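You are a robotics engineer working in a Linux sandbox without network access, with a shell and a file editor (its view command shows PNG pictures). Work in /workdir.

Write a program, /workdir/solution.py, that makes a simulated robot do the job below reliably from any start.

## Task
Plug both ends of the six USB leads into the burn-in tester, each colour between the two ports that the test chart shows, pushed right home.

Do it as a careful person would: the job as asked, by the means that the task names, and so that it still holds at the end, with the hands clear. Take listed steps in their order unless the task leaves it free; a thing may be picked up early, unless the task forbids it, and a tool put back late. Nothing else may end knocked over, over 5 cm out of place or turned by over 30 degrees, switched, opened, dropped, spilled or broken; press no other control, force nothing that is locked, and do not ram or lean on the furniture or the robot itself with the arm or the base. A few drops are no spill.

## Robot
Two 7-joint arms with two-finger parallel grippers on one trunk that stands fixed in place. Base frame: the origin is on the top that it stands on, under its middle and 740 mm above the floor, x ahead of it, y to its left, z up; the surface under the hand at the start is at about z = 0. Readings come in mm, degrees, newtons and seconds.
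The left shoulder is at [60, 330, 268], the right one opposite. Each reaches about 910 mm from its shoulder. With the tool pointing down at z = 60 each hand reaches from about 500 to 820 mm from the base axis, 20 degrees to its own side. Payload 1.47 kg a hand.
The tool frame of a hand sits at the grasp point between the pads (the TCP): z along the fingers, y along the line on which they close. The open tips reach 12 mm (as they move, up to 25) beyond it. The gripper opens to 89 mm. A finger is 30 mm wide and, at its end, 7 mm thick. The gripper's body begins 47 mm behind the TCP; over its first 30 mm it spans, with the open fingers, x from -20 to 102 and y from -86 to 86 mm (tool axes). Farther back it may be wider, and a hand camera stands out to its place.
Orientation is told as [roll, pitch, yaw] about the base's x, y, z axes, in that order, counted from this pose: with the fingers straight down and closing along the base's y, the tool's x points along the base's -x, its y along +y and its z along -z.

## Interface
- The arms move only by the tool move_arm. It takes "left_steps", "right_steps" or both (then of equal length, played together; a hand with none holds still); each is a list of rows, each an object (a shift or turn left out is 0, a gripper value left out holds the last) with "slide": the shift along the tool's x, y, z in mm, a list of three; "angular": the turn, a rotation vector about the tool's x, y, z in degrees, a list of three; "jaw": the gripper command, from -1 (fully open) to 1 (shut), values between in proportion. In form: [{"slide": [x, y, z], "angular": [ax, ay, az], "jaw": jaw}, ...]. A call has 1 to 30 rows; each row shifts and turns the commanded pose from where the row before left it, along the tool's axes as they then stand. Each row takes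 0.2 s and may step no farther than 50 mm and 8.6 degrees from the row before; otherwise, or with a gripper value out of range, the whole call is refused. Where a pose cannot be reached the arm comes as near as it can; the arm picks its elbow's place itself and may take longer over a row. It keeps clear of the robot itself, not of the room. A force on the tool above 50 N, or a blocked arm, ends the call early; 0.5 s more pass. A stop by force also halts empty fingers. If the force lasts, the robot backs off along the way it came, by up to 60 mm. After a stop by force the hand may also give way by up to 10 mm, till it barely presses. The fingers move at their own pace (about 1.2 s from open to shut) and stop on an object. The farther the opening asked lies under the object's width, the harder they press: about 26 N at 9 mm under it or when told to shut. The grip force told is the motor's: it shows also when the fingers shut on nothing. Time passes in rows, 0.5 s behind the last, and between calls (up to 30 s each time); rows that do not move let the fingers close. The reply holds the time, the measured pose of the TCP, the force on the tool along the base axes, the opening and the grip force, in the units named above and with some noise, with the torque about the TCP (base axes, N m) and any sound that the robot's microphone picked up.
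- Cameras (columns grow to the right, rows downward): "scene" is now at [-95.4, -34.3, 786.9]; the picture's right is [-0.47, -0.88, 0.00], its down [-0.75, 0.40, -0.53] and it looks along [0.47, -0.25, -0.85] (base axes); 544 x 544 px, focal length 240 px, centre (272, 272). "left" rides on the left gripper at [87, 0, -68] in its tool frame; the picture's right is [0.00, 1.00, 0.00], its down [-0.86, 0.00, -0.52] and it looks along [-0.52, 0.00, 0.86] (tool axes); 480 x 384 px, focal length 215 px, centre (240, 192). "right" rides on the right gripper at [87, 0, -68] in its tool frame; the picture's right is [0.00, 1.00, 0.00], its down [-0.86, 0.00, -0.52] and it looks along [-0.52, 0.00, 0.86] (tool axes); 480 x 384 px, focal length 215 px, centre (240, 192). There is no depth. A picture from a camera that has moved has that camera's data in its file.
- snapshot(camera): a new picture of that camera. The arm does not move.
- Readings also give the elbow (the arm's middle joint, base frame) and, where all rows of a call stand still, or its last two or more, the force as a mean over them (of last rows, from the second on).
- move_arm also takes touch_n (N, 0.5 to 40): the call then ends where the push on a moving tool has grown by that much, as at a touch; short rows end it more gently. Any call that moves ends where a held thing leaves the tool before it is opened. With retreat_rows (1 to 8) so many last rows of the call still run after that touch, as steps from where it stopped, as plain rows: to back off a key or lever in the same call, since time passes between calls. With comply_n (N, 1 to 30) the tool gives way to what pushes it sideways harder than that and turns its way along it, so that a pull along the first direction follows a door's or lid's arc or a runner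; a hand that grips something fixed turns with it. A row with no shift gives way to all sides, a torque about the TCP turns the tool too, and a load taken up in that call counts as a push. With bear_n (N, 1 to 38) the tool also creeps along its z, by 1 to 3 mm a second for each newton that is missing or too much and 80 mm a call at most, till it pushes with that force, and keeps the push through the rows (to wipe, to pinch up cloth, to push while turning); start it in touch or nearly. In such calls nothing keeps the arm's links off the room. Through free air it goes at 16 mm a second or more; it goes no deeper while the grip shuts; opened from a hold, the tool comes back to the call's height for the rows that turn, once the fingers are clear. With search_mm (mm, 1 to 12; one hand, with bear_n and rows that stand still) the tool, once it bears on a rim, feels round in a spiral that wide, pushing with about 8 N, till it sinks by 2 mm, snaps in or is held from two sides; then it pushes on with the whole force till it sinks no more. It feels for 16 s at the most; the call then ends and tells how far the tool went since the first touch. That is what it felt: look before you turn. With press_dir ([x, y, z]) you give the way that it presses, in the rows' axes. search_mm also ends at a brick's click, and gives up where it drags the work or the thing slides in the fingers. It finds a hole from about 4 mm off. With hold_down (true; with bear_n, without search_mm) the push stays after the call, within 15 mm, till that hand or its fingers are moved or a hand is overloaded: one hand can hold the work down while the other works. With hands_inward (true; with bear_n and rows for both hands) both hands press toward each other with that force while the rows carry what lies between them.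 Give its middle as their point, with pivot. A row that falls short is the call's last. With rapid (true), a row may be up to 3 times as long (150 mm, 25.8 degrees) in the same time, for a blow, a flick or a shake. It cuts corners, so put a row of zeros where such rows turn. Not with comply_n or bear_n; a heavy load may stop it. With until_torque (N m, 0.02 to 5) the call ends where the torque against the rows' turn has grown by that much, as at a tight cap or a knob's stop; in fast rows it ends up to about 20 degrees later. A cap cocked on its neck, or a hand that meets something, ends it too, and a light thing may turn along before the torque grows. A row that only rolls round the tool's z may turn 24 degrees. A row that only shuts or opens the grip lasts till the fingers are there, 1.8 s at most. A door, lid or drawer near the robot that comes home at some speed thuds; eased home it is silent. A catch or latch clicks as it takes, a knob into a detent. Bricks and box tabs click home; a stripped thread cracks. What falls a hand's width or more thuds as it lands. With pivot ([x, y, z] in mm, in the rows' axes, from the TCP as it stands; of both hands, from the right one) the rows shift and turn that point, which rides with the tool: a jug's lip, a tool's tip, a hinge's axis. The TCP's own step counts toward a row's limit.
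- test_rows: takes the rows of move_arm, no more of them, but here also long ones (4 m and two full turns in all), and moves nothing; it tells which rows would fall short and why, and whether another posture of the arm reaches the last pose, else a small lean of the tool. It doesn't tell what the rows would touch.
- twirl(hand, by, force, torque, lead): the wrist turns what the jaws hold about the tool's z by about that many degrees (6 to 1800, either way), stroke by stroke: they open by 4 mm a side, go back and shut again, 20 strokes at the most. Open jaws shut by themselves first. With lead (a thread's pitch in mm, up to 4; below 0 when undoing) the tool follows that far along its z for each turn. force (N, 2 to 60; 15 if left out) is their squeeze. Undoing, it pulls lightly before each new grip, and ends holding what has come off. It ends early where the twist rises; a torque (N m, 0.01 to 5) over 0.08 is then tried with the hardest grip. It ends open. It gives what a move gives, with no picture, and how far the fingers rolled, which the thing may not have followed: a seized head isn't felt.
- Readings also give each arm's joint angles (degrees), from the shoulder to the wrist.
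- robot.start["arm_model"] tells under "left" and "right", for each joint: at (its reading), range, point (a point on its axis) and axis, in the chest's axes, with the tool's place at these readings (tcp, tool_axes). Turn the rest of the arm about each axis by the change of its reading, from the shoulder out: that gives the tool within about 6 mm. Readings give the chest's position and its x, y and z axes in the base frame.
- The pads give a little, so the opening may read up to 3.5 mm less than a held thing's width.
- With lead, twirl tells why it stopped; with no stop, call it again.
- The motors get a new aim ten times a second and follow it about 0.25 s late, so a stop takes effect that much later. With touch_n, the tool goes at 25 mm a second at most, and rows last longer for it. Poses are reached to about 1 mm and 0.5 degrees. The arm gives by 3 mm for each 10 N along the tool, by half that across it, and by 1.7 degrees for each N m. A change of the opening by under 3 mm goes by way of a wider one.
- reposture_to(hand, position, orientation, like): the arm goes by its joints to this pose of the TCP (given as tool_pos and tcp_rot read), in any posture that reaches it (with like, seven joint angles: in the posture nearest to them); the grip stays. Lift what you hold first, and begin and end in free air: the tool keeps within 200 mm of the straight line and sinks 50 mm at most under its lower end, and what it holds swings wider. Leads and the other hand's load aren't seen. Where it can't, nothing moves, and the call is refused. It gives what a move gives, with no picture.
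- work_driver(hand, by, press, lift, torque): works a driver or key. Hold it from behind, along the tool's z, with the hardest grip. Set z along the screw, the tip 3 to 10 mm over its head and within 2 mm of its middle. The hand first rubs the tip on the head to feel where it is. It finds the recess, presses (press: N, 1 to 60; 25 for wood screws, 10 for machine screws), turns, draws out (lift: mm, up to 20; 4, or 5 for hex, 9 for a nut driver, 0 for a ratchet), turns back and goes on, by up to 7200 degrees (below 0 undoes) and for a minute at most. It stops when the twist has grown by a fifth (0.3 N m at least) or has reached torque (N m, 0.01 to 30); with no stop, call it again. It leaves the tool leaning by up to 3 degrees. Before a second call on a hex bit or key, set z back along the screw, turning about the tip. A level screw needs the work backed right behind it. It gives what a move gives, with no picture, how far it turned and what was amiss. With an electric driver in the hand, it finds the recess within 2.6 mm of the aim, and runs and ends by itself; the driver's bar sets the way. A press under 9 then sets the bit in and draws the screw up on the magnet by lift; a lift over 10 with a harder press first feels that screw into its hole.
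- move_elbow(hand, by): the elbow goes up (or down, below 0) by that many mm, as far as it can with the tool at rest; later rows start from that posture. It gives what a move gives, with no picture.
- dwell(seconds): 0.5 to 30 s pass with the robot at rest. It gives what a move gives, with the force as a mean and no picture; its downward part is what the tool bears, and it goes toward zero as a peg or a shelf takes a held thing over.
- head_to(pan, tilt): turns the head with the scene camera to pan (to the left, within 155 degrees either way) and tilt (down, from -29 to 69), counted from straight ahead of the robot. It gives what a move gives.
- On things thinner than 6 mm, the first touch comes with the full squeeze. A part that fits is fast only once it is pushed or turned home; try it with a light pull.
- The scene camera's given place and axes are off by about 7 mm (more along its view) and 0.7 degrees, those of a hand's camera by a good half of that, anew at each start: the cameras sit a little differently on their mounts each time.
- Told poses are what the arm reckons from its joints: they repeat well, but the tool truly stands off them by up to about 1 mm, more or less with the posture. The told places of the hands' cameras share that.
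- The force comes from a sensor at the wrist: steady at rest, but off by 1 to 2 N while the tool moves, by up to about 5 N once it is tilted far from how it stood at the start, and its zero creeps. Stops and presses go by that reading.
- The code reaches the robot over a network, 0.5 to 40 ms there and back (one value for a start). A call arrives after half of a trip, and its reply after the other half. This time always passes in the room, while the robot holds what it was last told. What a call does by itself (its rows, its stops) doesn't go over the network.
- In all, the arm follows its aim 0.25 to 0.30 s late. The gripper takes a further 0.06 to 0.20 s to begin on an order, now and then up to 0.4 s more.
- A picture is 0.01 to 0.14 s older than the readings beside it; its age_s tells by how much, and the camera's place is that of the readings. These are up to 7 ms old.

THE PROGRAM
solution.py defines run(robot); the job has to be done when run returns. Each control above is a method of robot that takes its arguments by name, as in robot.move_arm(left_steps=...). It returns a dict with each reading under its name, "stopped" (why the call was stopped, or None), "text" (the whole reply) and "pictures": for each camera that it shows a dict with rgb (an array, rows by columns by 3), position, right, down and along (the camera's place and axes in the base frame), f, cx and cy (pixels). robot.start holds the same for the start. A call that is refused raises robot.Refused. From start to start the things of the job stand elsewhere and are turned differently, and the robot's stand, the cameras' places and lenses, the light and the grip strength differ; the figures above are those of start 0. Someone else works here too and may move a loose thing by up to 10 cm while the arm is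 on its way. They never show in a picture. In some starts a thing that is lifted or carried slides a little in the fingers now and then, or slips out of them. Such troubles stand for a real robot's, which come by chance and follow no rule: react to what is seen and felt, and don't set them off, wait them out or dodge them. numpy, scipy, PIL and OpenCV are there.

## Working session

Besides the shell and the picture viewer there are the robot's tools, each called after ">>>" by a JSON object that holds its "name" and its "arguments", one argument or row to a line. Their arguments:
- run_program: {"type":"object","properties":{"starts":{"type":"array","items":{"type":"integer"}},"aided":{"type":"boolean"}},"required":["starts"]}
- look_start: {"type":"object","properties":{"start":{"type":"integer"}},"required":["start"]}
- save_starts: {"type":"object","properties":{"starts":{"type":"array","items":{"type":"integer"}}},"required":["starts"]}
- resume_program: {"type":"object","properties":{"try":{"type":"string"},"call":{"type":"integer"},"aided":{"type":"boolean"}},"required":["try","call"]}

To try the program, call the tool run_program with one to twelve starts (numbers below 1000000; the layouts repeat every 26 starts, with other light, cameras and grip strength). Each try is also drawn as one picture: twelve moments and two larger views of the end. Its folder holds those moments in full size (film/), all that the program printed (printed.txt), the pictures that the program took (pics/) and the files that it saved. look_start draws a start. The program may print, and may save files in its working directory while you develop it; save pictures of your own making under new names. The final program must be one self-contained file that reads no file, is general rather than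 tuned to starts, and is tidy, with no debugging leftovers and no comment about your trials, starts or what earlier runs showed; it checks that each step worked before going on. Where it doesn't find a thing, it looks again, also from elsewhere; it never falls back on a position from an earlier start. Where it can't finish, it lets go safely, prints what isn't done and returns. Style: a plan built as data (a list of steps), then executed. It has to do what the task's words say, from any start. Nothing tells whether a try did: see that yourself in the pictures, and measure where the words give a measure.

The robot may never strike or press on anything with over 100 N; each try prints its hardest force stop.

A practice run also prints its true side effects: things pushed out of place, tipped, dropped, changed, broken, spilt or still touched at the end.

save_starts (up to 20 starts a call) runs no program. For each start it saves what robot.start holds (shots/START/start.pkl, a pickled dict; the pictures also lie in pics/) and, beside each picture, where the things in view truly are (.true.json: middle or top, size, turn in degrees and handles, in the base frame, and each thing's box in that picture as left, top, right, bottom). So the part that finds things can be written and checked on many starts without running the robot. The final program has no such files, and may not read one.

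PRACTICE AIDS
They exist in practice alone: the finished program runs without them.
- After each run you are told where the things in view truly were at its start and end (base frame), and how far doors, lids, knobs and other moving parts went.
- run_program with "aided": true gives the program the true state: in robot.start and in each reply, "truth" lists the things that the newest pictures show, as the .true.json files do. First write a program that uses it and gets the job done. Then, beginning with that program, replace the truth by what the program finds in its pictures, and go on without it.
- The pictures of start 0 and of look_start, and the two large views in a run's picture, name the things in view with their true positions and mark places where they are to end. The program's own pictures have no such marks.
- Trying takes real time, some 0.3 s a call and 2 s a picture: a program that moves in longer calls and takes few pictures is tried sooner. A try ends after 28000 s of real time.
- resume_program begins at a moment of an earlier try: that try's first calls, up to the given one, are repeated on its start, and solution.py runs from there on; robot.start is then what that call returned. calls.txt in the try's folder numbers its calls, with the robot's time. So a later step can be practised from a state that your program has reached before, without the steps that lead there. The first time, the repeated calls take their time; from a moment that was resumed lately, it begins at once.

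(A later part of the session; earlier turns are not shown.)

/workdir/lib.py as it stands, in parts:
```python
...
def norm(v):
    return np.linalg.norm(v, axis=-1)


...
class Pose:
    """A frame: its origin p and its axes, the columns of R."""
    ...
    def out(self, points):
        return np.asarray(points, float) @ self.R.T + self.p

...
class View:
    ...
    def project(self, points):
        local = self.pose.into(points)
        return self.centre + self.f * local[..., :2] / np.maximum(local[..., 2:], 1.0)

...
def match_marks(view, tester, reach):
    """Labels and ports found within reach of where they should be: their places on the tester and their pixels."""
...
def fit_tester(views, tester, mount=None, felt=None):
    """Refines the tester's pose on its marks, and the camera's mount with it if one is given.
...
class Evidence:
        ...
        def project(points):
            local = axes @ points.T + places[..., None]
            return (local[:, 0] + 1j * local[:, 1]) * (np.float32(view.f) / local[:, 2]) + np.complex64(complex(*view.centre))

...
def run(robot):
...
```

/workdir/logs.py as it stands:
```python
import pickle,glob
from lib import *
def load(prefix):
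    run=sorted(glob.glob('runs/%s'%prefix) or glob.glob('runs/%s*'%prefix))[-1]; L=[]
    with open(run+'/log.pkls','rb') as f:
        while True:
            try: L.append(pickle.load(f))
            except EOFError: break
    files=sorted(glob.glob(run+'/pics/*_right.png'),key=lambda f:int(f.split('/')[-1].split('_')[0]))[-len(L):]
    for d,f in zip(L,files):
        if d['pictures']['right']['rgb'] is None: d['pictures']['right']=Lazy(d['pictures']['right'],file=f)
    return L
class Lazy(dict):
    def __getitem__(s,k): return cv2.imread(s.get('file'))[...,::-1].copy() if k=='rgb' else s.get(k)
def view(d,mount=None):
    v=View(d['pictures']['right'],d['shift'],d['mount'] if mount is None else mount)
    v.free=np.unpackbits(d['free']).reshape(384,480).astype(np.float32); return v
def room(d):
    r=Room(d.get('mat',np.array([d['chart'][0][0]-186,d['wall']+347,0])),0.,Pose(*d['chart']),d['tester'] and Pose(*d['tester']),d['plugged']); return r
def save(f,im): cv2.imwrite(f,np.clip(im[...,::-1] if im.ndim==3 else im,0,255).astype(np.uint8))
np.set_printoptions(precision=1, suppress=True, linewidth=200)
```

```bash
cd /workdir && sed -n 1,240p src/p8c_plugging.py
```

```text
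# ---------------------------------------------------------------- plugging a lead in
# A lying plug cannot be gripped so that it could be pushed down into a port. So the left hand holds the lead up by
# its slim plug, and the right hand takes first the hanging wide plug and then the slim one from behind.

LOW_CORNER = np.array([-FINGER_HALF_WIDTH, 0.0, FINGER_REACH])    # of the fingers, in the tool frame
CARRY_HEIGHT = 480.0    # of the TCP, with a hanging lead clear of the plugged ones
LEEWAYS = (0, 55, -35)  # how much farther ahead the left hand stands in each attempt, if the right arm has found no room


def rear_grip(angle, free):
    """The tool in a plug's frame, holding it from behind at an angle and leaving so much of the body's front free."""
    axes = hand_axes(0, 90 - angle)
    back = free + 2 * FINGER_HALF_WIDTH * np.sin(np.radians(angle))
    return Pose((-back, 0, np.interp(angle, (0, 20), (-13, -7))) - axes @ LOW_CORNER, axes)


def steep_grips(free):
    """Grips from behind, nearly in line with the plug, with the hand's camera on either side."""
    for angle, camera_inward in ((15, 1), (5, 1), (-5, 1), (-15, 1), (5, 0), (-5, 0), (-15, 0), (-25, 1), (-25, 0)):
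        yield Pose(R=turn(X, 180 * (angle < 0))) @ rear_grip(abs(angle), free) @ Pose(R=turn(Z, 180 * (camera_inward != (angle < 0))))


def port_pose(tester, kind, column):
    """The pose of a plug that sits home in a port, its z toward the tester's nearer side."""
    outward = np.sign(kind.row) * Y
    return tester @ Pose((PORT_COLUMNS[column], kind.row, 1.0), np.column_stack([-Z, np.cross(outward, -Z), outward]))


def squared(held, edgewise):
    """A plug's pose in the tool frame once the fingers have shut on it. They set right only a slight roll."""
    along = unit(held.R[:, 0] * (1, 0, 1))
    across = np.sign(held.R[1, 1]) * Y
    square = Pose(held.p * (1, 0, 1), np.column_stack([along, across, np.cross(along, across)]))
    roll = 90 if edgewise else np.degrees(np.arcsin(square.R[:, 2] @ held.R[:, 1]))
    return square @ Pose(R=turn(X, roll * (abs(roll) > 20)))


def plumbed(plug):
    """A wide plug's pose if it hung plumb, with its middle in the same place."""
    middle = Pose(-WIDE.body[0] / 2 * X)
    return Pose((plug @ middle).p, Rotation.align_vectors([-Z], [plug.R[:, 0]])[0].as_matrix() @ plug.R) @ middle.inverse()


def way_to_port(port, grip, out):
    return [port.shifted(110 * Z + out * port.R[:, 2]) @ grip, port.shifted(35 * Z + out / 2 * port.R[:, 2]) @ grip]


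def way_from_port(port, tool):
    clear = tool.shifted(-25 * tool.R[:, 2] + 10 * port.R[:, 2] + 10 * Z)
    return [clear, clear.shifted(150 * Z + 50 * port.R[:, 2] * (port.R[0, 2] > 0))]


def with_cable(balls, foot, length, radius):
    """An arm's balls, and more for a cable that runs straight up from a point."""
    centres = foot + np.outer(np.arange(0, length, radius), Z)
    return np.r_[centres, balls[0]], np.r_[np.full(len(centres), radius), balls[1]]


class Plugging:
    """The work on one lead."""

    def __init__(self, bench, colour):
        self.bench, self.arm, self.left, self.room, self.colour = bench, bench.arm, bench.left, bench.room, colour
        self.gripped = None    # the kind of plug that the right hand has shut on
        self.held = None       # that plug's pose in the tool frame
        self.span = None       # the fingers' opening on it
        self.handover = None   # how the left hand got the lead
        self.seated = set()    # the kinds of plug that are home
        self.wanted_gap = -2   # between the lead and the tester
        self.picked_at = []    # where the hand has tried to pick the slim plug up
        self.attempt = 0       # of those with the lead in the left hand
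        self.leeway = 0
        self.setbacks = 0

    @property
    def in_right_hand(self):
        return self.gripped is not None and abs(self.arm.opening - self.span) < 2

    def port(self, kind, room=None):
        return port_pose((room or self.room).tester, kind, self.bench.columns[self.colour, kind])

    def port_place(self, kind):
        return PORT_COLUMNS[self.bench.columns[self.colour, kind]], kind.row

    def note_unplugged(self, *kinds):
        if len(self.seated) == 2:
            self.bench.loose.append(self.colour)
        for kind in kinds:
            self.seated.remove(kind)
            self.room.plugged.remove(self.port_place(kind))

    def note_setback(self, trouble):
        self.setbacks += 1
        self.attempt = (self.attempt + 1) % len(LEEWAYS) if self.left.holds else 0
        self.leeway = LEEWAYS[self.attempt] if isinstance(trouble, NoWay) else 0
        self.bench.stirred = set(self.bench.loose)
        if isinstance(trouble, Caught):
            self.wanted_gap = 10.0

    # ------------------------------------------------------------ the ways of the two hands

    def high_station(self, room):
        """Where the left hand holds the slim plug while the wide one hangs free."""
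        return self.left.station(self.port(WIDE, room).out(-10 * Z), 435, 55, (630, 850)).shifted(self.leeway * X)

    def low_station(self, room):
        """Where the left hand holds the slim plug while the wide one is in its port: never close by the right shoulder."""
        x, y, _ = self.port(WIDE, room).out(-50 * Z)
        return self.left.station(np.array([max(x, 265), y, 0]), 245, 55, (480, 900)).shifted(self.leeway * X)

    def high_room(self, room, plug=None):
        """The room with the lead hanging from the left hand."""
        station = self.high_station(room)
        return replace(room, other_arm=with_cable(self.left.shape(station), (plug or self.hanging(station)).p - 10 * Z, 160, 9))

    def low_room(self, room):
        """The room with the lead running from the wide port up to the left hand."""
        station = self.low_station(room)
        return replace(room, other_arm=with_cable(self.left.shape(station), self.hanging(station).p + 17 * Z, 230, 25))

    @staticmethod
    def hanging(station):
        """Where the wide plug is to be expected under the left hand."""
        behind = heading(-station.R[:, 0])
        return Pose(station.p + turn(Z, behind) @ (54, 6, -211), turn(Z, behind + 15) @ turn(Y, 90))

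    def pick_ways(self, plug, room):
        others = self.bench.other_discs(self.colour)
        for opening, grip in product((OPEN, 18.0), upright_grips(plug)):
            if finger_room(grip, opening, others) > 0 and (opening == OPEN or finger_room(grip, OPEN, others) <= 0):
                outward = np.clip(340 - norm((grip.p - self.arm.model.base)[:2]), 0, 100)
                lift = [grip.shifted(60 * Z), grip.shifted(220 * Z + outward * X)]
                yield Approach(lift[0], [([grip, *lift], room)], (grip, opening, lift))

    def give_ways(self):
        places = (self.port(WIDE).p, self.room.tester.p, *(np.array([x, self.bench.mat[1] + y, 0]) for x in (380, 300) for y in (0, 100)))
        for place, dip, twist in product(places, (30, 10), (0, 180)):
            station = self.left.station(place, 440, dip)
            grip = station @ Pose(R=turn(X, twist)) @ self.held.inverse()
            if grip.R[:, 2] @ station.R @ (0, 1, 1) < 0.1:
                away = [grip.shifted(-40 * grip.R[:, 2] - back * station.R[:, 0] * (1, 1, 0)) for back in (0, 90)]
                room = replace(self.room, other_arm=self.left.shape(*self.left.way_in(station)))
                yield Approach(away[0], [([grip, *away], room)], (station, grip, away), CARRY_HEIGHT)

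    def wide_way(self, room, plug, angle, asides):
        """The approach for taking the hanging plug to its port, after looks from so far to its sides."""
        high, low, port, grip = self.high_station(room), self.low_station(room), self.port(WIDE, room), rear_grip(angle, 2.5)
        looks = [plug @ Pose((0, y, 35)) @ grip for y in (*asides, 0)]
        down = [*way_to_port(port, grip, 40), port @ grip, *way_from_port(port, port @ grip)]
        return Approach(looks[0], [([*looks, plug @ grip], replace(room, other_arm=self.left.shape(high))),
                                   (down, replace(room, other_arm=self.left.shape(low)))], (plug, grip, looks), 200)

    def looking_ways(self, room, plug):
        for angle, aside in product((30, 24), (65, 45)):
            yield self.wide_way(room, plug, angle, (aside, -aside))

    def taking_ways(self, plug):
        """The approaches for gripping the hanging plug. The fingers can straighten it somewhat."""
        plumb = plumbed(plug)
        parts = (0.9, 0.6) if plumb.gap(plug)[1] > 15 else (0.5,)
        for twist, part, angle in product((0, 180, 8, -8, 172, -172, 15, -15, 165, -165), parts, (30, 24, 38)):
            yield self.wide_way(self.room, plumb.part_way(plug, part) @ Pose(R=turn(X, twist)), angle, ())

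    def back_ways(self, room):
        station, port = self.low_station(room), self.port(SLIM, room)
        for grip in steep_grips(7.5):
            down = [*way_to_port(port, grip, 18), port @ grip, *way_from_port(port, port @ grip)]
            yield Approach((station @ grip).shifted(30 * station.R[:, 2] + 40 * Z),
                           [([station @ grip], replace(room, other_arm=self.left.shape(*self.left.way_in(station)))),
                            (down, replace(room, other_arm=None))], grip, 370)

    def unplug_ways(self, room, kind):
        port, room = self.port(kind, room), replace(room, plugged=[place for place in room.plugged if place != self.port_place(kind)])
        for grip in [rear_grip(30, 4), rear_grip(24, 4), *steep_grips(6)]:
            way = [*way_from_port(port, port @ grip)[::-1], port @ grip]
            yield Approach(way[0], [(way, room), ([way[-1].shifted(250 * Z)], replace(room, other_arm=None))], way)

    def laying_ways(self):
        """The approaches for laying the lead out on a lane of the mat, the clearest first, with the slim plug toward the robot."""
        trail, others, ways = (1 if self.gripped is SLIM else -1) * X, self.bench.other_discs(self.colour)[:, :3], []
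        lanes = [self.bench.mat + y * Y + np.outer(np.arange(first, first + 201, 10), trail) for first in (-100, -60, -20) for y in range(-230, 231, 20)]
        lanes.sort(key=lambda lane: -min(self.room.distance(lane).min() / 2, cdist(lane, others).min(), 25))
        for lane, lean, facing in product(lanes, (0, -20), (0, 180)):
            tool = Pose(R=hand_axes(facing, lean))
            plug = tool @ self.held
            if plug.R[:, 0] @ trail < 0.3:
                lowest = min(lowest_point(self.gripped, plug.p, plug.R), tool.out([LOW_CORNER, LOW_CORNER * (-1, 1, 1)])[:, 2].min())
                ways.append([tool.shifted(lane[0] + along * trail + (up - lowest) * Z) for along, up in ((170, 310), (170, 220), (60, 140), (0, 4))])
        for way, margin in zip(ways, self.arm.model.reaches([way[-1] for way in ways], self.room, OPEN)):
            if margin > 3:
                yield Approach(way[0], [([*way, way[-1].shifted(90 * Z)], self.room)], way, CARRY_HEIGHT)

    def ports_in_reach(self, room):
        """Whether the arm can plug the lead in or, with one end in already, get that out again."""
        if self.seated:
            return self.arm.could_enter(self.unplug_ways(room, *self.seated), room, least=2.5)
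        return (self.arm.could_enter(self.back_ways(room), self.low_room(room))
                and self.arm.could_enter(self.looking_ways(room, self.hanging(self.high_station(room))), self.high_room(room)))

    def gap_to(self, tester):
        return np.inf if self.seated else self.bench.lead(self.colour).gap_to(tester)

    def tester_places(self):
        """Poses of the tester that leave the lead uncovered and stand on no plug, the best first."""
        bench, tester, bare, found = self.bench, self.room.tester, replace(self.room, tester=None), []
        rim = grid(np.linspace(-120, 120, 9), (-60, 60), -25).reshape(-1, 3)
        for along, ahead in product(range(-330, 331, 15), range(-45, 106, 15)):
            place = tester.shifted(along * tester.R[:, 0] * (1, 1, 0) + ahead * X)
            clear = min(bare.distance(place.out(rim)).min(), norm(place.out(rim) - self.arm.model.base).min() - 70)
            gaps = np.array([self.gap_to(place), plug_gap(bench, place)])
            if clear > 20 and (gaps > np.array([self.wanted_gap + 15, 28]) - 12 * (self.setbacks > 3)).all():
                covered, lifted = sum(other.gap_to(place) < 10 for other in bench.leads.values()), passes_plugs(bench, place)
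                if not lifted or self.setbacks > 1:
                    cramped = np.maximum(45 - gaps, 0).sum() + max(290 - place.p[0], 0)
                    found.append((np.hypot(along, 1.5 * ahead) + 2 * cramped + 50 * covered + 400 * lifted, place))
        return [place for _, place in sorted(found, key=lambda pair: pair[0])]

    def tester_goal(self):
        """Where to take the tester next: to a good place, or else a part of the way there."""
        tester, places, serves = self.room.tester, [], cache(lambda place: self.ports_in_reach(replace(self.room, tester=place)))
        for place in self.tester_places():
            if all(norm(place.p - other.p) > 20 for other in (tester, *places)):
                places.append(place)
        for (part, least), place in product(((1, 6), (1, 2.5), (0.5, 2.5), (0.25, 2.5))[:2 + self.setbacks], places):
            goal = tester.part_way(place, part)
            if serves(place) and self.arm.could_enter(slide_ways(self.bench, goal), self.room, 0, least):
                return goal
        raise NoWay("there is no place for the tester")

    # ------------------------------------------------------------ the steps

    def make_way(self):
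        """Moves the tester if it stands on the lead, or where the arm cannot serve the lead's ports."""
        for _ in range(4):
            if not self.seated:
                self.bench.lead(self.colour)
            if self.gap_to(self.room.tester) > self.wanted_gap and self.ports_in_reach(self.room):
                return
            move_tester(self.bench, self.tester_goal())
        raise Trouble("the tester is still in the way")
```

```bash
cd /workdir && sed -n 241,470p src/p8c_plugging.py
```

```text
    def bring_within_reach(self):
        failed = []
        for _ in range(6):
            lead = self.bench.lead(self.colour)
            tries = sum(norm(place - lead.path[0]) < 15 for place in self.picked_at)
            if tries < 2 and self.arm.could_enter(self.pick_ways(lead.plug(SLIM), self.room), self.room):
                return
            failed.append(lead.path[0])
            self.picked_at = []
            drag(self.bench, self.colour, failed)
        raise Trouble("the slim plug stays out of reach")

    def shut_on(self, kind, plug, any_roll=False):
        opening, (_, width, thickness) = self.arm.grip(0), kind.body
        if not (thickness - 0.8 if any_roll else width - 2) < opening < width + 2.5:
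            raise Trouble(f"the fingers missed the {kind.name} plug")
        self.gripped, self.span, self.held = kind, opening, squared(self.arm.pose.inverse() @ plug, opening < thickness + 2)

    def check_hold(self):
        if not self.in_right_hand:
            raise Trouble(f"the {self.gripped.name} plug slipped out")

    def release(self, opening):
        self.arm.grip(opening)
        self.gripped = None

    def pick_up(self):
        bench, arm, lead = self.bench, self.arm, self.bench.lead(self.colour)
        arm.grip(OPEN)
        plug = bench.locate_slim(self.colour)
        self.picked_at.append(lead.path[0])
        grip, opening, lift = arm.enter(self.pick_ways(plug, self.room))
        arm.grip(opening)
        set_down_fingers(arm, grip)
        self.shut_on(SLIM, plug, any_roll=True)
        if arm.move(*lift, mm=10, touch=6):
            arm.move(grip.shifted(3 * Z), mm=15)
            self.release(OPEN)
            raise Caught("the lead is caught")
        del bench.leads[self.colour]
        bench.stirred |= {colour for colour, other in bench.leads.items() if cdist(lead.path, other.path).min() < 25}

    def give_to_left(self):
        arm, left = self.arm, self.left
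        arm.rise(CARRY_HEIGHT)
        station, grip, away = self.handover = arm.enter(self.give_ways())
        arm.move(grip, settle=1)
        self.check_hold()
        left.come(station)
        left.grip(0)
        if not left.holds:
            raise Trouble("the left hand missed the slim plug")
        self.release(28)
        arm.move(*away)

    def find_wide(self, expected):
        """The hanging plug's pose, from looks at where it is expected."""
        arm, views = self.arm, []
        for pose in arm.enter(self.looking_ways(self.room, expected))[2]:
            arm.move(pose, settle=2)
            views.append(arm.look())
        plug, merit = self.bench.locate_hanging(self.colour, views, expected)
        NOTE(self.colour, 'hang', round(merit, 2), ERR(self.colour, WIDE, plug), expected.into(plug.p).round(), round(expected.gap(plug)[1]))
        if merit < 0.22 - 0.03 * self.attempt:
            raise Trouble("the hanging plug is not to be seen")
        self.bench.track_tester(views, 8)
        self.room.other_arm = self.high_room(self.room, plumbed(plug)).other_arm
        return plug

    def take_wide(self):
        arm, left, station = self.arm, self.left, self.high_station(self.room)
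        arm.keep_clear(left.shape(left.aim, station))
        left.move(station)
        self.room.other_arm = self.high_room(self.room).other_arm
        expected = self.hanging(station)
        plug = self.find_wide(expected)
        if expected.gap(plug)[0] > 18:    # so far off, it may have been partly behind a finger
            with suppress(NoWay):
                plug = self.find_wide(Pose(plumbed(plug).p, expected.R))
        plug, grip, _ = arm.enter(self.taking_ways(plug))
        NOTE(self.colour, 'take', round(plumbed(plug).gap(plug)[1]), round(np.degrees(np.arcsin(grip.R[0, 0]))))
        arm.move(plug @ grip, mm=10, settle=2)
        self.shut_on(WIDE, plug)

    def bring_wide_down(self):
        station = self.low_station(self.room)
        self.left.move_with_right(station, way_to_port(self.port(WIDE), self.held.inverse(), 40))
        self.room.other_arm = self.left.shape(station)

    def take_slim(self):
        arm, left, station = self.arm, self.left, self.low_station(self.room)
        if left.aim.gap(station)[0] > 20:
            arm.keep_clear(left.shape(left.aim, station))
        left.move(station)
        self.room.other_arm = self.low_room(self.room).other_arm
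        arm.grip(OPEN)
        grip = arm.enter(self.back_ways(self.room))
        arm.move(station @ grip, mm=10, settle=2)
        self.shut_on(SLIM, station)
        left.park()
        arm.move(*way_to_port(self.port(SLIM), self.held.inverse(), 18), mm=15, degrees=6)

    def grip_higher(self, kind):
        """Lets a plug straighten in its port, where it may have wedged short of home, and grips it anew."""
        plug = self.arm.pose @ self.held
        self.arm.grip(kind.body[1] + 6)
        self.arm.aim = self.arm.pose
        self.arm.shift(1.5 * Z)
        self.shut_on(kind, plug)

    def depth(self):
        """How far the held plug is in its port, if it has kept its place in the fingers."""
        return self.gripped.shell[0] - self.room.tester.into((self.arm.pose @ self.held).p)[2]

    def work_wide_in(self, unloaded):
        """Seeks the port lightly, since a harder push on its rim would drag the tester about."""
        arm, rim = self.arm, min(self.depth(), 2)
        if arm.press(-Z, 3.5 + max(unloaded[2], 0), rows=3, search_mm=5) or self.depth() > rim + 2.5:
            arm.press(-Z, 22)
        if "snap" in arm.heard or self.depth() > WIDE.shell[0] - 3.5:
            arm.relax(unloaded)
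            self.grip_higher(WIDE)
            arm.press(-Z, 25)

    def work_slim_in(self):
        arm = self.arm
        entered = self.depth() > 2.5 or arm.press(-Z, 12, rows=3, search_mm=5)
        if entered and "snap" not in arm.heard:
            arm.press(-Z, 22)
        if "snap" in arm.heard:
            arm.press(-Z, 18, rows=3)

    def push_home(self, kind):
        """A plug counts as home only once it has been heard to snap in."""
        arm, length = self.arm, kind.shell[0]

        def above(height, aside):
            return self.port(kind) @ Pose((-height, 0, aside)) @ self.held.inverse()

        for aside in (0, 0) if self.left.holds else (0, 0, 4, -4):
            arm.move(above(length + 4, aside), mm=12, settle=3)
            if self.bench.track_tester([arm.look()], 1.5):
                arm.move(above(length + 4, aside), mm=12, settle=3)
            self.check_hold()
            unloaded, arm.heard = arm.force, ""
            NOTE(self.colour, 'held', ERR(self.colour, kind, arm.pose @ self.held))
            arm.move(above(length - 6, aside), mm=2, touch=4)
            first = self.depth()
            if kind is WIDE:
                self.work_wide_in(unloaded)
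            else:
                self.work_slim_in()
            NOTE(self.colour, kind.name, '%.1f %.1f' % (first, self.depth()), [arm.heard], self.port(kind).into((arm.pose @ self.held).p)[1:])
            slipped = self.depth() > length + 4
            arm.relax(unloaded)
            if "snap" in arm.heard:
                break
            arm.shift(max(self.depth() + 4, 2) * Z, mm=5)
            if slipped:
                raise Trouble(f"the {kind.name} plug turned in the fingers")
        else:
            raise Trouble(f"the {kind.name} plug does not go in")
        self.seated.add(kind)
        self.room.plugged.append(self.port_place(kind))
        if len(self.seated) == 2:
            self.bench.loose.remove(self.colour)
        self.release(kind.body[1] + 9)
        arm.aim = arm.pose
        arm.move(*way_from_port(self.port(kind), arm.aim), mm=20, settle=2)
        arm.aim = arm.pose

    # ------------------------------------------------------------ the steps after a mishap

    def back_out(self):
        self.gripped = None
        self.arm.back_out()

    def take_back(self):
        """Undoes the handover."""
        arm, left, (station, grip, away) = self.arm, self.left, self.handover
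        arm.keep_clear(left.shape(left.aim, station))
        left.move(station)
        self.room.other_arm = left.shape(station)
        arm.go(away[1], ([away[0], grip], replace(self.room, other_arm=left.shape(*left.way_in(station)))), height=370)
        arm.move(away[0], grip, mm=15, settle=2)
        self.shut_on(SLIM, station, any_roll=True)

    def unplug(self, kind):
        arm = self.arm
        arm.grip(kind.body[1] + 9)
        if arm.move(*arm.enter(self.unplug_ways(self.room, kind)), mm=10, touch=6):
            raise Trouble("the hand met something on its way to the plug")
        self.note_unplugged(kind)
        self.shut_on(kind, self.port(kind))
        arm.shift(22 * Z, mm=2)
        if self.left.holds:
            self.left.move_with_right(self.left.aim.shifted(175 * Z), [arm.aim.shifted(140 * Z)])
            self.room.other_arm = self.left.shape(self.left.aim)
        elif arm.shift(230 * Z, mm=10, touch=7):
            self.release(OPEN)
            raise Trouble("the lead is caught among the others")

    def lay_down(self):
        arm = self.arm
        arm.rise(CARRY_HEIGHT)
        *way, last = arm.enter(self.laying_ways())
        arm.move(*way, last.shifted(25 * Z), mm=15)
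        arm.move(last, mm=5, touch=4)
        self.release(OPEN + 6)
        arm.shift(90 * Z, mm=20)

    def lay_down_with_left(self):
        left = self.left
        spots = (self.bench.mat + grid((-80, 0, 80), (0, 70, 140), 18)).reshape(-1, 3)
        merits = np.minimum(self.room.distance(spots), 720 - norm(spots - left.model.base))
        spot = Pose(spots[np.argmax(merits)] + FINGER_REACH * Z, hand_axes(0)) @ left.GRIP.inverse()
        self.arm.rise(FREE_HEIGHT)
        left.draw_in(0)
        self.arm.keep_clear(left.shape(*left.way_down(spot)))
        left.come_down(spot)
        left.grip(24)
```

```bash
cd /workdir && cat t_c.py harness.py t_carry.py t_gap2.py; ls runs | tail -30; cat t_track.py | head -50
```

```text
import pickle,sys,why,mock
import solution as S
from solution import *
def bench(n):
    D=pickle.load(open('tmp/layout%d.pkl'%n,'rb')); b=Bench(mock.Mock(S,pickle.load(open('shots/%d/start.pkl'%n,'rb'))))
    b.room.tester,b.room.chart,b.room.floor=Pose(*D['tester']),Pose(*D['chart']),0.; b.leads={c:Lead(*p) for c,p in D['paths'].items()}; b.stirred=set()
    b.columns={(c,k):k.labels.index(l) for k,ls in ((S.WIDE,'123456'),(S.SLIM,'CAEBFD')) for c,l in zip(S.COLOURS,ls)}; return b
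if __name__=='__main__':
    b=bench(0); b.arm.grip(0); T=b.room.tester; print(b.mat)
    for sh in (-100,100):
        for w in carry_ways(b,T@Pose(sh*X)): print(sh,w.detail,why.why(S,b.arm,w.pose,w.legs))
        for tilt in (15,30,45):
            P=np.array([b.left.posture(end_grips(t,(tilt,0),18,up)[0]) for t in (T,T@Pose(sh*X)) for up in (0,220)]); c,r=b.left.model.balls(P,0); d=(replace(b.room,tester=None).distance(c)-r)[:,WRIST_BALLS]
            print(tilt,np.degrees(P[:,3]).round(),d.min(1).round(),d.argmin(1))
def at(run,call):
    """offline Bench in the state of a run at a call"""
    import re,logs
    n=int(run.split('start')[1]); b=bench(n%26); R=b.robot; b.left.get_ready()
    lines=[l for l in open('runs/%s/trace.txt'%run) if int(l.split()[0])<=call]; l=lines[-1]; t=float(l.split()[1])
    d=[d for d in logs.load(run) if int(d['tag'].split()[-1])<=t][-1]
    b.room.tester,b.room.chart,b.room.plugged,b.room.mat=Pose(*d['tester']),Pose(*d['chart']),d['plugged'],d['mat']; b.mat=d['mat']
    R.q['right']=np.radians(eval(re.search(r' q (\[.*?\])',l).group(1))); R.w['right']=float(re.search(r' w ([\d.]+)',l).group(1)); R.aim['right']=R.K['right'].pose(R.q['right'])
    b.arm.reply=R.reply(); b.arm.aim=b.arm.pose; return b
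def seen(run,call,colours):
    """bench at a call, with the leads from the last survey before it"""
    import logs
    b=at(run,call); t=float([l for l in open('runs/%s/trace.txt'%run) if int(l.split()[0])<=call][-1].split()[1]); L=logs.load(run)
    tint=camera_tint([logs.view(d,L[-1]['mount']) for d in L[1:8]],b.mat)
    def is_s(d):
        v=logs.view(d); return min(norm((v.pose.p+320*v.pose.R@(0,-.276,.961)-b.mat-(x,y,0))*(1,.4,1)) for x in(200,30,-150) for y in(170,-170))<32
    I=[i for i,d in enumerate(L) if int(d['tag'].split()[-1])<=t and is_s(d)]; I=[i for i in I if i>I[-1]-6]; V=[logs.view(L[i]) for i in I]
    for v in V: v.bench=bench_pixels(v,b.room)
    b.leads=find_leads(V,colours,tint,b.room,b.leads,b.decoys); b.loose=list(colours); print('views',I,'mat',b.mat,'T',b.room.tester.p,heading(b.room.tester.R[:,0]))
    for c,l in b.leads.items(): print(c,l.path[::17,:2].round().tolist(),round(l.gap_to(b.room.tester)))
    return b
import pickle, time, traceback
np.set_printoptions(precision=1, suppress=True, linewidth=200)
LOG=[]; TRUTH={}; TAG=['']
class Spy:
    def __init__(s, r): s.r=r; s.start=r.start; s.Refused=r.Refused; s.note(r.start); s.t=0
    def note(s, d):
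        for t in d.get('truth',[]) or []: TRUTH[t['name']]=t
        s.t=d.get('time_s',getattr(s,'t',0))
    def __getattr__(s, n):
        f=getattr(s.r,n)
        def g(**k):
            d=f(**k); s.note(d); s.last=d; s.n=s.__dict__.get('n',0)+1
            if 'right_tool_pos' in d:
                with open('trace.txt','a') as o: print(s.n,round(s.t,1),TAG[0],n,{a:(len(b) if 'steps' in a else np.round(np.float64(b),1).tolist()) for a,b in k.items() if a not in('hand','press_dir')},'->',d['right_tool_pos'],d['right_tcp_rot'],'q',[round(a) for a in d['right_joint angles']],'F',d.get('right_mean force',d['right_wrist_force']),'w',d['right_width'],*(('L',d['left_tool_pos'],d['left_wrist_force'],d['left_width'],[round(a) for a in d['left_joint angles']]) if 'left_steps' in k or k.get('hand')=='left' else ()),d.get('heard',''),d.get('stopped') or '',{a:b for a,b in d.items() if not a.startswith(('left','right','chest','head','text','truth','pictures','time_s','stopped','heard'))} or '',file=o)
            if d.get('stopped') and 'as much as was asked' not in d['stopped'] and 'search_mm' not in k: print('  STOP',round(s.t),n,d['stopped'][:150],d.get('right_tool_pos'),[round(a) for a in d.get('right_joint angles',[])],d.get('right_wrist_force'))
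            if n=='reposture_to' and np.abs(np.array(d[k['hand']+'_joint angles'])-k['like']).max()>25: print('  REPOSTURE off',np.round(k['like']),np.round(d[k['hand']+'_joint angles']))
            return d
        return g
_look=Arm.look
def _logged(self):
    v=_look(self); d=self.robot.last
    room=self.room; P=lambda p:None if p is None else (p.p,p.R)
    LOG.append(dict(pictures={'right':dict(d['pictures']['right'],rgb=None)},truth=d.get('truth'),cam='right',tag=TAG[0]+' %d'%self.robot.t,reply={k:x for k,x in self.reply.items() if k.startswith('right')},
        shift=self.camera_shift,mount=self.mount,free=np.packbits(v.free>0),tester=P(room.tester),chart=P(room.chart),wall=room.wall_y,mat=room.mat,plugged=list(room.plugged)))
    v.index=len(LOG)-1
    with open('log.pkls','ab') as f: pickle.dump(LOG[-1],f)
    return v
Arm.look=_logged
def tr(*keys):
    for n,t in TRUTH.items():
        if any(k in n for k in keys) and 'lead' not in n: print('   T',n,t['centre'],t.get('yaw'),t.get('tilt'),t.get('foot_top_z'))
def resumed(robot):
    """Bench from an earlier run's log (embedded by mkstate.py)."""
    S=pickle.loads(STATE); robot=Spy(robot); now=robot.dwell(seconds=.5); robot.start=S['start']
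    b=Bench.__new__(Bench); b.robot=robot; d=S['log']
    b.room=Room(S['mat'],0.,Pose(*d['chart']),Pose(*d['tester']),d['plugged']); b.mat=S['mat']
    b.arm=Arm(robot,b.room); b.arm.reply=now; b.arm.aim=b.arm.pose; b.arm.mount=d['mount']
    b.left=LeftHand(b.arm); b.tint=S['tint']; b.arm.camera_shift=S['shift']; b.home=None; b.balked_tilts=[]; b.loose=list(COLOURS); b.leads={}; b.stirred=set(COLOURS)
    b.columns={(c,k):k.labels.index(l) for k,ls in ((WIDE,'123456'),(SLIM,'CAEBFD')) for c,l in zip(COLOURS,ls)}
    return b
def NOTE(*a):
    with open('notes.txt','a') as o: print(*a,file=o)
def ERR(c,k,P):
    g=TRUTH.pop(f'{c} {k.name} plug',None)
    return g and str(P.into(g['centre'])-(-(k.body[0]-k.shell[0])/2,0,0))+' t%s'%g.get('tilt')
SQ=[26]; PEEK=lambda arm:''
import re,sys
from logs import *
import solution as S
K=S.Kinematics(pickle.load(open('shots/0/start.pkl','rb')),'right'); Z0=[]; N=0
for run in sorted(r for a in sys.argv[1:] for r in glob.glob('runs/%s*'%a)):
    L=[d for d in load(run[5:]) if d['tester']]; T=np.array([int(d['tag'].split()[-1]) for d in L]); pq=None; cur=None; res={}
    for l in open(run+'/trace.txt'):
        q=np.radians(eval(re.search(r' q (\[.*?\])',l).group(1))); w=float(re.search(r' w ([\d.]+)',l).group(1)); n=int(l.split()[0]); t=float(l.split()[1])
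        if ('give it to' in l or 'lay it down' in l) and 5<w<18:
            if cur is None: cur=n; res[cur]=[999,0,None,0]; N+=1
            d=L[max(0,np.searchsorted(T,t)-1)]; p=K.forward(np.linspace(pq,q,12))[0]
            if 'reposture' in l and res[cur][2] is None and ' L [' not in l: res[cur][2]=round(p[0,2]); Z0.append(round(p[0,2]))
            res[cur][3]=max(res[cur][3],round(norm(eval(re.search(r' F (\[.*?\])',l).group(1))),1))
            if d['plugged']:
                u=[a for a,_ in d['plugged']]; g=S.box_distance(S.Pose(*d['tester']).into(p),(min(u)-25,-50,-999),(max(u)+25,50,400))
                if g.min()<res[cur][0]: res[cur][:2]=round(g.min()),round(p[g<0,2].min() if g.min()<0 else 0)
        else: cur=None
        pq=q
    o=[(n,*v[:3],float(v[3])) for n,v in res.items() if v[0]<0 or v[3]>3]
    if o: print(run[5:],o)
print(N,len(Z0),np.percentile(Z0,[0,2,5,10,25,50]))
import re,sys,pickle
from solution import *
st=pickle.load(open('shots/0/start.pkl','rb')); KR,KL=Kinematics(st,'right'),Kinematics(st,'left')
def state(run,call):
    ql=None
    for l in open('runs/%s/trace.txt'%run):
        if int(l.split()[0])>call: break
        m=re.search(r' L \[.*?\] \[.*?\] [\d.]+ (\[.*?\])',l)
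        if m: ql=eval(m.group(1))
        qr=eval(re.search(r' q (\[.*?\])',l).group(1))
    return np.radians(qr),np.radians(ql)
if __name__=='__main__':
  for c in sys.argv[2:]:
    qr,ql=state(sys.argv[1],int(c)); a,ra=KR.balls(qr[None],15); b,rb=KL.balls(ql[None],7); D=cdist(a[0],b[0])-ra[:,None]-rb
    I=np.argsort(D.min(1))[:4]; print(c,[(int(i),int(D[i].argmin()),round(D[i].min()),a[0,i].round().tolist(),b[0,D[i].argmin()].round().tolist()) for i in I])
045_start221
045_start222
045_start223
045_start226
045_start227
045_start228
046_start234
046_start237
046_start238
046_start242
046_start243
046_start246
046_start248
046_start249
046_start252
046_start253
046_start254
046_start257
047_start261
047_start262
047_start264
047_start265
047_start266
047_start271
047_start273
047_start275
047_start276
047_start278
047_start279
047_start282
import sys
from logs import *
L=load(sys.argv[1]); last=None; tol=float(sys.argv[3]) if len(sys.argv)>3 else .5
for k,d in enumerate(L):
    for t in d['truth'] or []:
        if sys.argv[2] in t['name']:
            c=np.r_[t['centre'],t.get('yaw') or 0,t.get('tilt') or 0]
            if last is None or np.abs(c-last).max()>tol: print(k,d['tag'],c,'T',d['tester'] and d['tester'][0]); last=c
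```

```bash
cd /workdir && cat mock.py t_mock.py | cut -c1-260; cat ends.py | cut -c1-200
```

```text
"""Kinematic stand-in for the robot, to try the planning offline."""
import pickle,sys,time,glob,json
import numpy as np
class Refused(Exception): pass
class Mock:
    Refused=Refused
    def __init__(s,S,start):
        s.S=S; s.start=start; s.K={h:S.Kinematics(start,h) for h in('left','right')}; s.q={h:np.radians(start[h+'_joint angles']) for h in s.K}
        s.aim={h:S.read_pose(start,h) for h in s.K}; s.w={h:88.7 for h in s.K}; s.t=0; s.held=lambda h:0; s.rep=0; s.gap=99
    def reply(s,stopped=None,**k):
        d=dict(text='',stopped=stopped,time_s=s.t,**k)
        for h in s.K:
            a=s.S.pose_arguments(s.K[h].pose(s.q[h])); d.update({h+'_tool_pos':np.round(a['position'],1).tolist(),h+'_tcp_rot':np.round(a['orientation'],2).tolist(),h+'_joint angles':np.degrees(s.q[h]).tolist(),h+'_width':s.w[h],h+'_wrist_force':[0,0,0]})
        return d
    def check(s):
        (a,ra),(b,rb)=[s.K[h].balls(s.q[h][None],s.w[h]) for h in s.K]; D=s.S.cdist(a[0],b[0])-ra[:,None]-rb; D[-12:,-12:]=99
        if D.min()<min(s.gap,0): print('  ARMS TOUCH',round(D.min()),np.unravel_index(D.argmin(),D.shape),s.S.TAG[0])
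        s.gap=min(s.gap,D.min())
    def move_arm(s,left_steps=(),right_steps=(),**o):
        S=s.S
        for i in range(max(len(left_steps),len(right_steps))):
            for h,rows in (('left',left_steps),('right',right_steps)):
                if not rows: continue
                r=rows[i]; assert len(rows)<=30 and np.linalg.norm(r.get('slide',0))<=50 and np.linalg.norm(r.get('angular',0))<=8.6
                s.aim[h]=s.aim[h].nudged(np.r_[r.get('slide',[0,0,0]),r.get('angular',[0,0,0])])
                s.q[h]=s.K[h].solve(s.q[h][None],s.aim[h],3)[0][0]
                if 'jaw' in r: s.w[h]=(1-r['jaw'])*44.5; s.w[h]=max(s.w[h],s.held(h)) if r['jaw']>.9 else s.w[h]
            s.t+=.2; s.check()
        s.t+=.5
        return s.reply(**({'heard':'snap'} if 'bear_n' in o else {}))
    def reposture_to(s,hand,position,orientation,like):
        s.aim[hand]=s.S.read_pose({'x_tool_pos':position,'x_tcp_rot':orientation},'x'); q0=s.q[hand]; q1=s.K[hand].solve(np.radians([like]),s.aim[hand],5)[0][0]
        for k in np.linspace(0,1,8): s.q[hand]=q0+k*(q1-q0); s.check()
        s.t+=2.5; s.rep+=hand=='right'; return s.reply()
    def move_elbow(s,hand,by):
        K=s.K[hand]; print('  elbow',np.degrees(s.q[hand]).round(),K.swivel(s.q[hand][None]).round()); q=s.q[hand].copy(); q[0]=-np.radians(s.S.heading(s.aim[hand].p-K.base)); q[2]=q[4]=0; s.q[hand]=K.solve(q[None],s.aim[hand],9)[0][0]; return s.reply()
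    def dwell(s,seconds): s.t+=seconds; return s.reply()
    def snapshot(s,camera):
        p0=s.start['pictures']['right']; M=s.K['right'].pose(s.q['right'])@s.S.read_pose(s.start,'right').inverse()
        return {'pictures':{'right':dict(p0,position=M.out(p0['position']),**{k:M.R@p0[k] for k in('right','down','along')})}}
import sys,os,io,contextlib,traceback,time,pickle
import solution as S, numpy as np, mock
def one(n):
    D=pickle.load(open('tmp/layout%d.pkl'%n,'rb')); tester=S.Pose(*D['tester']); chart=S.Pose(*D['chart']); B=[]
    R=mock.Mock(S,pickle.load(open('shots/%d/start.pkl'%n,'rb')))
    init=S.Bench.__init__; S.Bench.__init__=lambda b,r:(init(b,r),B.append(b),b.leads.update({c:S.Lead(*p) for c,p in D['paths'].items()}))[0]
    S.search_tester=lambda *a:(B[0].room.tester or tester,1); S.fit_tester=lambda v,t,m=None,f=None:(t,m,99); S.find_chart=lambda *a:(chart,1); fm=S.find_mat; S.find_mat=lambda v:B[0].mat if B else fm(v); S.camera_tint=lambda *a:np.ones(3)
    S.read_chart=lambda *a:{(c,k):k.labels.index(l) for k,ls in ((S.WIDE,'123456'),(S.SLIM,'CAEBFD')) for c,l in zip(S.COLOURS,ls)}
    S.find_leads=lambda *a:dict(B[0].leads); S.bench_pixels=lambda *a:0; S.Arm.look=S._look; S.NOTE=lambda *a:0
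    S.match_marks=lambda *a:(np.zeros((0,3)),np.zeros((0,2)))
    S.Bench.locate_slim=lambda b,c:b.leads[c].plug(S.SLIM); S.Bench.locate_hanging=lambda b,c,v,e:(e,1)
    R.held=lambda h:0 if 'tester' in S.TAG[0] else 7 if h=='left' else 16 if 'wide' in S.TAG[0] or 'unplug' in S.TAG[0] else 12.3
    def wrap(o,name,f):
        g=getattr(o,name)
        def h(*a,**k): r=g(*a,**k); f(r,*a); return r
        setattr(o,name,h)
    def entered(r,*a):
        t=S.TAG[0]; c=t[:3]
        if 'reach' in t: g,sh,op,af=r; print(c+':drag(i%d,tilt%d,%d,%d)'%(S.norm(B[0].leads[t.split()[0]].path-g.out((0,0,25))).argmin(),np.degrees(np.arccos(-g.R[2,2]*.99999)),*sh[:2]),end=' ')
        elif 'slim plug back' in t and not os.environ.get('A'): print(c,end=' ')
        elif 'slim plug back' in t: print(c+':a%d%s'%(round(-np.degrees(np.arcsin(r.R[2,2]))),'' if r.R[2,0]<0 else 'F'),end=' ')
    wrap(S.Arm,'enter',entered); S.NOTE=lambda *a:a[0]=='clear' and a[1]<0 and print('clear%d'%a[1],end=' ') or a[0]=='slide' and print(S.TAG[0][:3]+':%s(%d,%d)%s'%('TILT' if a[2].any() else 'SLIDE',*a[1][:2],'/'.join(map(str,a[3]))),end=' ')
    S.MOST_SETBACKS=int(os.environ.get('MS',2)); wrap(S.Plugging,'note_setback',lambda r,w,t:setattr(w,'setbacks',w.setbacks+2))
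    if os.environ.get("INJ"):
        S.MOST_SETBACKS=27; name=os.environ["INJ"]; g=getattr(S.Plugging,name); cnt=[0]
        def bad(w,*a):
            cnt[0]+=1
            if cnt[0]<14 and cnt[0]%int(os.environ.get('K',2)) and (not a or a[0].name==os.environ.get('KIND','slim')): raise S.Trouble('injected')
            return g(w,*a)
        setattr(S.Plugging,name,bad); wrap(S.Plugging,'lay_down',lambda r,w:w.bench.leads.update({w.colour:S.Lead(*D['paths'][w.colour])}))
    if os.environ.get("WHY"): import why; why.hook(S,os.environ["WHY"])
    o=io.StringIO(); t=time.time(); os.makedirs('/tmp/m%d'%n,exist_ok=True); os.chdir('/tmp/m%d'%n); open('trace.txt','w')
    with contextlib.redirect_stdout(o):
        try: S.run(R)
        except Exception: print("CRASH",S.TAG[0],traceback.format_exc()[-int(os.environ.get("TB",300)):])
    return '%d [cpu %.0f t %.0f gap %.0f] '%(n,time.time()-t,R.t,R.gap)+o.getvalue().strip()
from multiprocessing import Pool
for o in Pool(2,maxtasksperchild=1).imap(one,[int(a) for a in sys.argv[1:]] or [n for n in range(26) if n!=17]): print(o,flush=True)
import sys
from logs import *
ims=[]
for run in sorted(r for a in sys.argv[1:] for r in glob.glob('runs/%s*'%a)):
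    L=load(run[5:]); 
    for d in L[-3:-1]:
        v=view(d); p=Pose(*d['tester']).out((0,0,15)); r=int(140*v.f/max(v.pose.into(p)[2],60))
        im=cv2.resize(cv2.getRectSubPix(v.rgb,(2*r,2*r),tuple(v.project(p))),(330,330),interpolation=cv2.INTER_CUBIC); im=(im*210/np.percentile(im,97)).clip(0,255).astype(np.uint8)
        cv2.putText(im,run[5:],(3,14),0,.5,(255,0,255),1); ims.append(im)
cols=6
while len(ims)%cols: ims.append(ims[0]*0)
save('tmp/a.png',np.vstack([np.hstack(ims[i:i+cols]) for i in range(0,len(ims),cols)]))
```

```bash
cd /workdir && export OMP_NUM_THREADS=1 OPENBLAS_NUM_THREADS=1 && rm -rf tmp/src_047 && cp -r src tmp/src_047 && cat logs.py && python ends.py 047 && grep " pop" runs/047*/trace.txt | cut -c1-110
```

```text
import pickle,glob
from lib import *
def load(prefix):
    run=sorted(glob.glob('runs/%s'%prefix) or glob.glob('runs/%s*'%prefix))[-1]; L=[]
    with open(run+'/log.pkls','rb') as f:
        while True:
            try: L.append(pickle.load(f))
            except EOFError: break
    files=sorted(glob.glob(run+'/pics/*_right.png'),key=lambda f:int(f.split('/')[-1].split('_')[0]))[-len(L):]
    for d,f in zip(L,files):
        if d['pictures']['right']['rgb'] is None: d['pictures']['right']=Lazy(d['pictures']['right'],file=f)
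    return L
class Lazy(dict):
    def __getitem__(s,k): return cv2.imread(s.get('file'))[...,::-1].copy() if k=='rgb' else s.get(k)
def view(d,mount=None):
    v=View(d['pictures']['right'],d['shift'],d['mount'] if mount is None else mount)
    v.free=np.unpackbits(d['free']).reshape(384,480).astype(np.float32); return v
def room(d):
    r=Room(d.get('mat',np.array([d['chart'][0][0]-186,d['wall']+347,0])),0.,Pose(*d['chart']),d['tester'] and Pose(*d['tester']),d['plugged']); return r
def save(f,im): cv2.imwrite(f,np.clip(im[...,::-1] if im.ndim==3 else im,0,255).astype(np.uint8))
np.set_printoptions(precision=1, suppress=True, linewidth=200)
runs/047_start264/trace.txt:1105 1888.9 red lead: give it to the left hand reposture_to {'position': [602.9, -
runs/047_start279/trace.txt:299 550.8 green lead: unplug it move_arm {'right_steps': 11} -> [427.8, -374.3, 10
```

View /workdir/tmp/a.png

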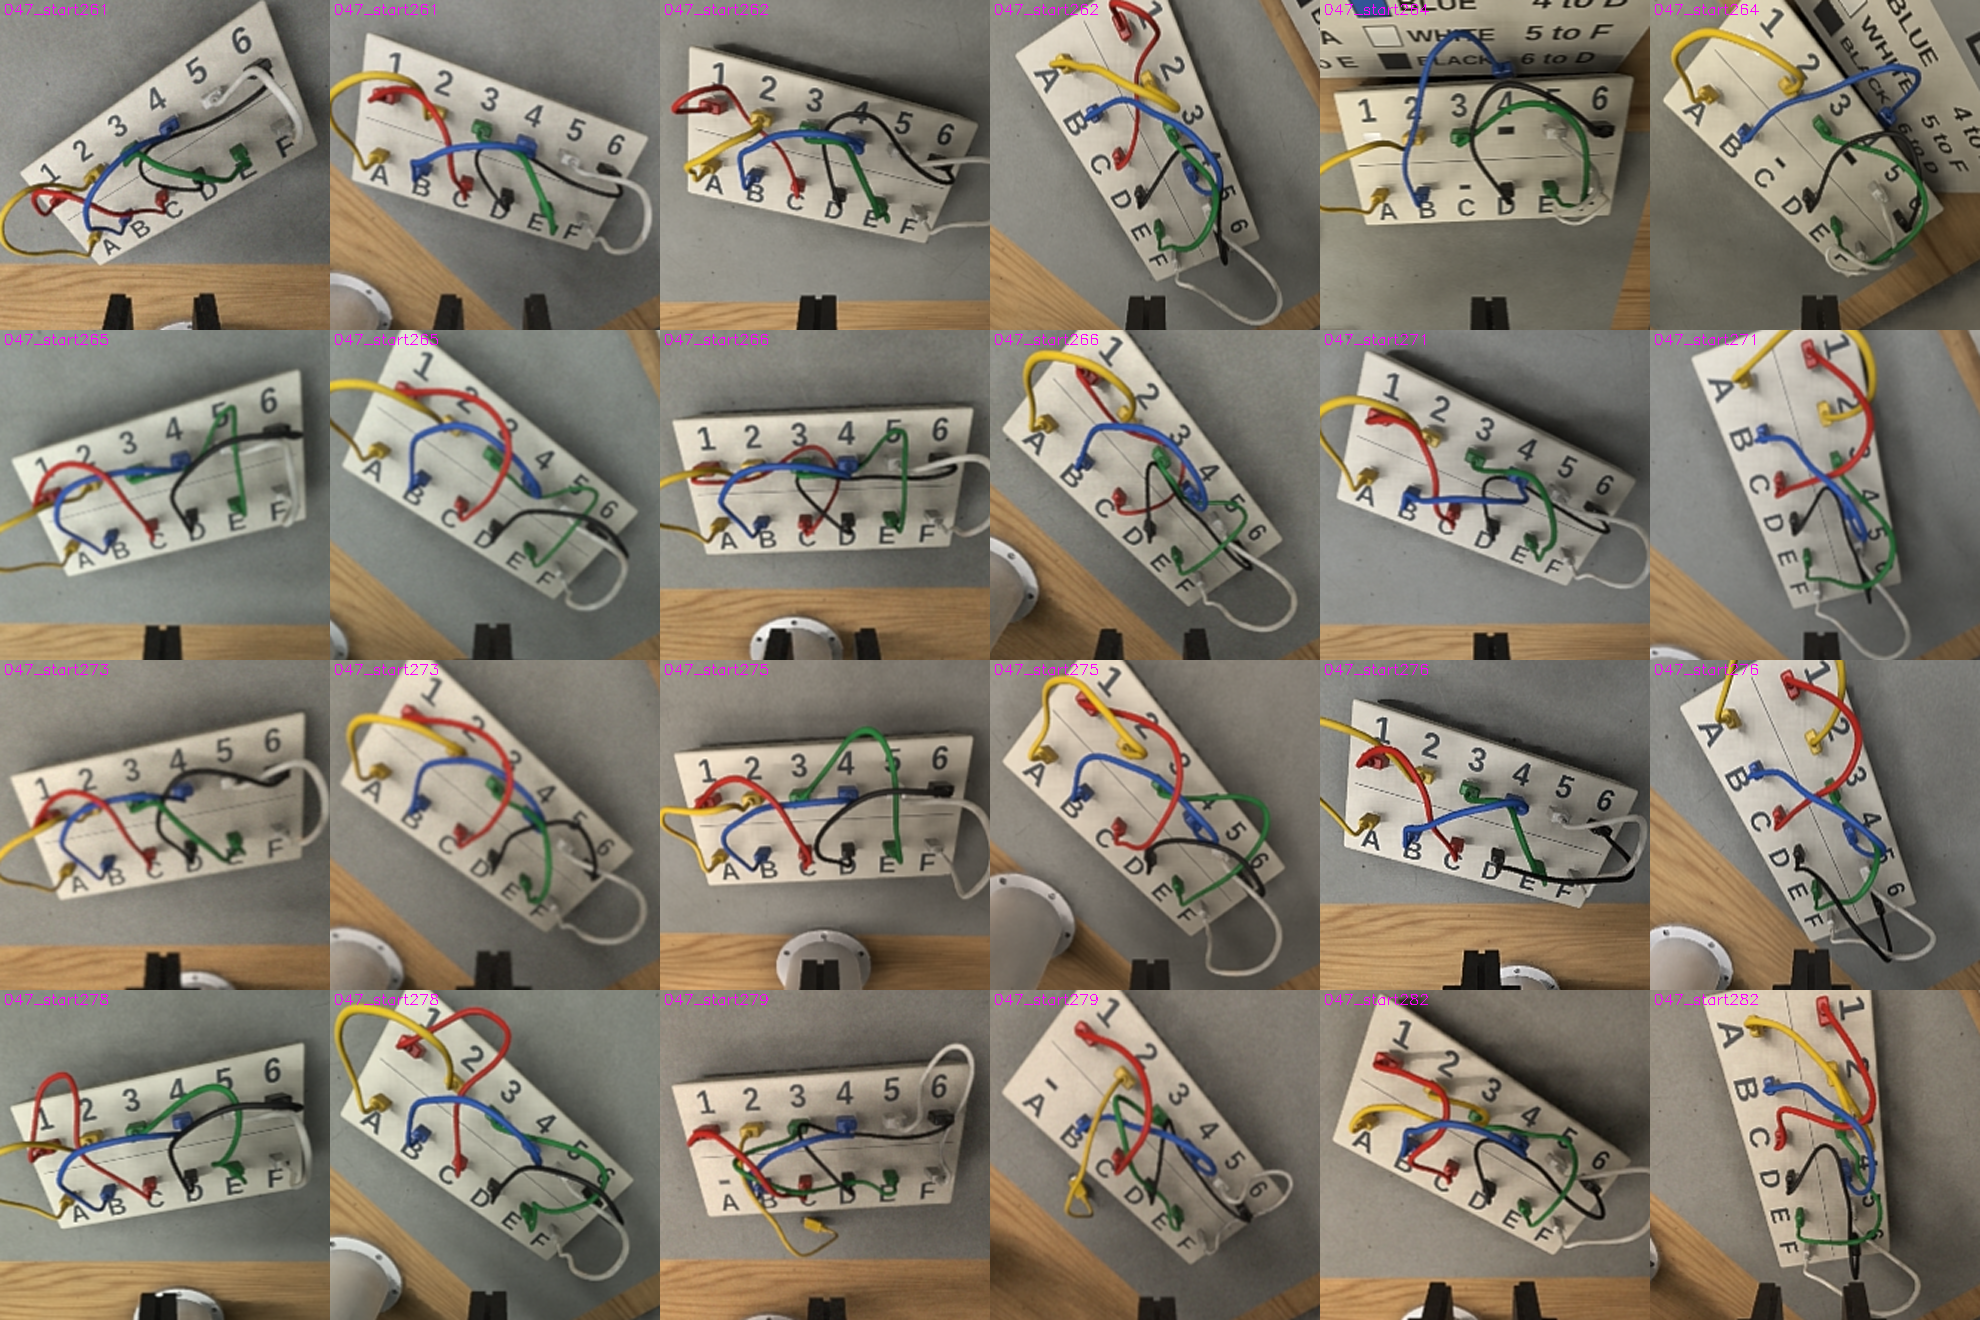

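```bash
cd /workdir && export OMP_NUM_THREADS=1 OPENBLAS_NUM_THREADS=1 && cat > t_lab.py <<'E'
import sys,collections
from logs import *
from multiprocessing import Pool
def one(run):
    L=load(run[5:]); out=[]
    for i,d in enumerate(L):
        if 'plug home' in d['tag']:
            v=view(d); T=Pose(*L[min(i+1,len(L)-1)]['tester']); t,_,a=fit_tester([v],T); pl,px=match_marks(v,t,3)
            ok=norm(v.project(t.out(pl))-px)<1.2 if len(pl) else np.zeros(0,bool); lab=int((ok&(np.abs(pl[:,1])>40)).sum())
            out.append((run[-3:],i,'wide' in d['tag'],int(ok.sum()),lab))
    return out
R=sum(Pool(2).map(one,sorted(glob.glob('runs/%s*'%sys.argv[1]))),[])
for w in (True,False):
    r=[x for x in R if x[2]==w]; print(w,len(r),'labels',sorted(collections.Counter(x[4] for x in r).items()),'all<6',sum(x[3]<6 for x in r),'lost',[x for x in r if x[3]>=6 and x[4]<3])
E
time python t_lab.py 047
```

```text
True 76 labels [(2, 1), (3, 5), (4, 4), (5, 16), (6, 21), (7, 18), (8, 11)] all<6 7 lost []
False 72 labels [(0, 17), (2, 2), (3, 5), (4, 9), (5, 15), (6, 12), (7, 3), (8, 8), (9, 1)] all<6 28 lost []
real	0m8.606s
user	0m14.340s
sys	0m1.366s
```

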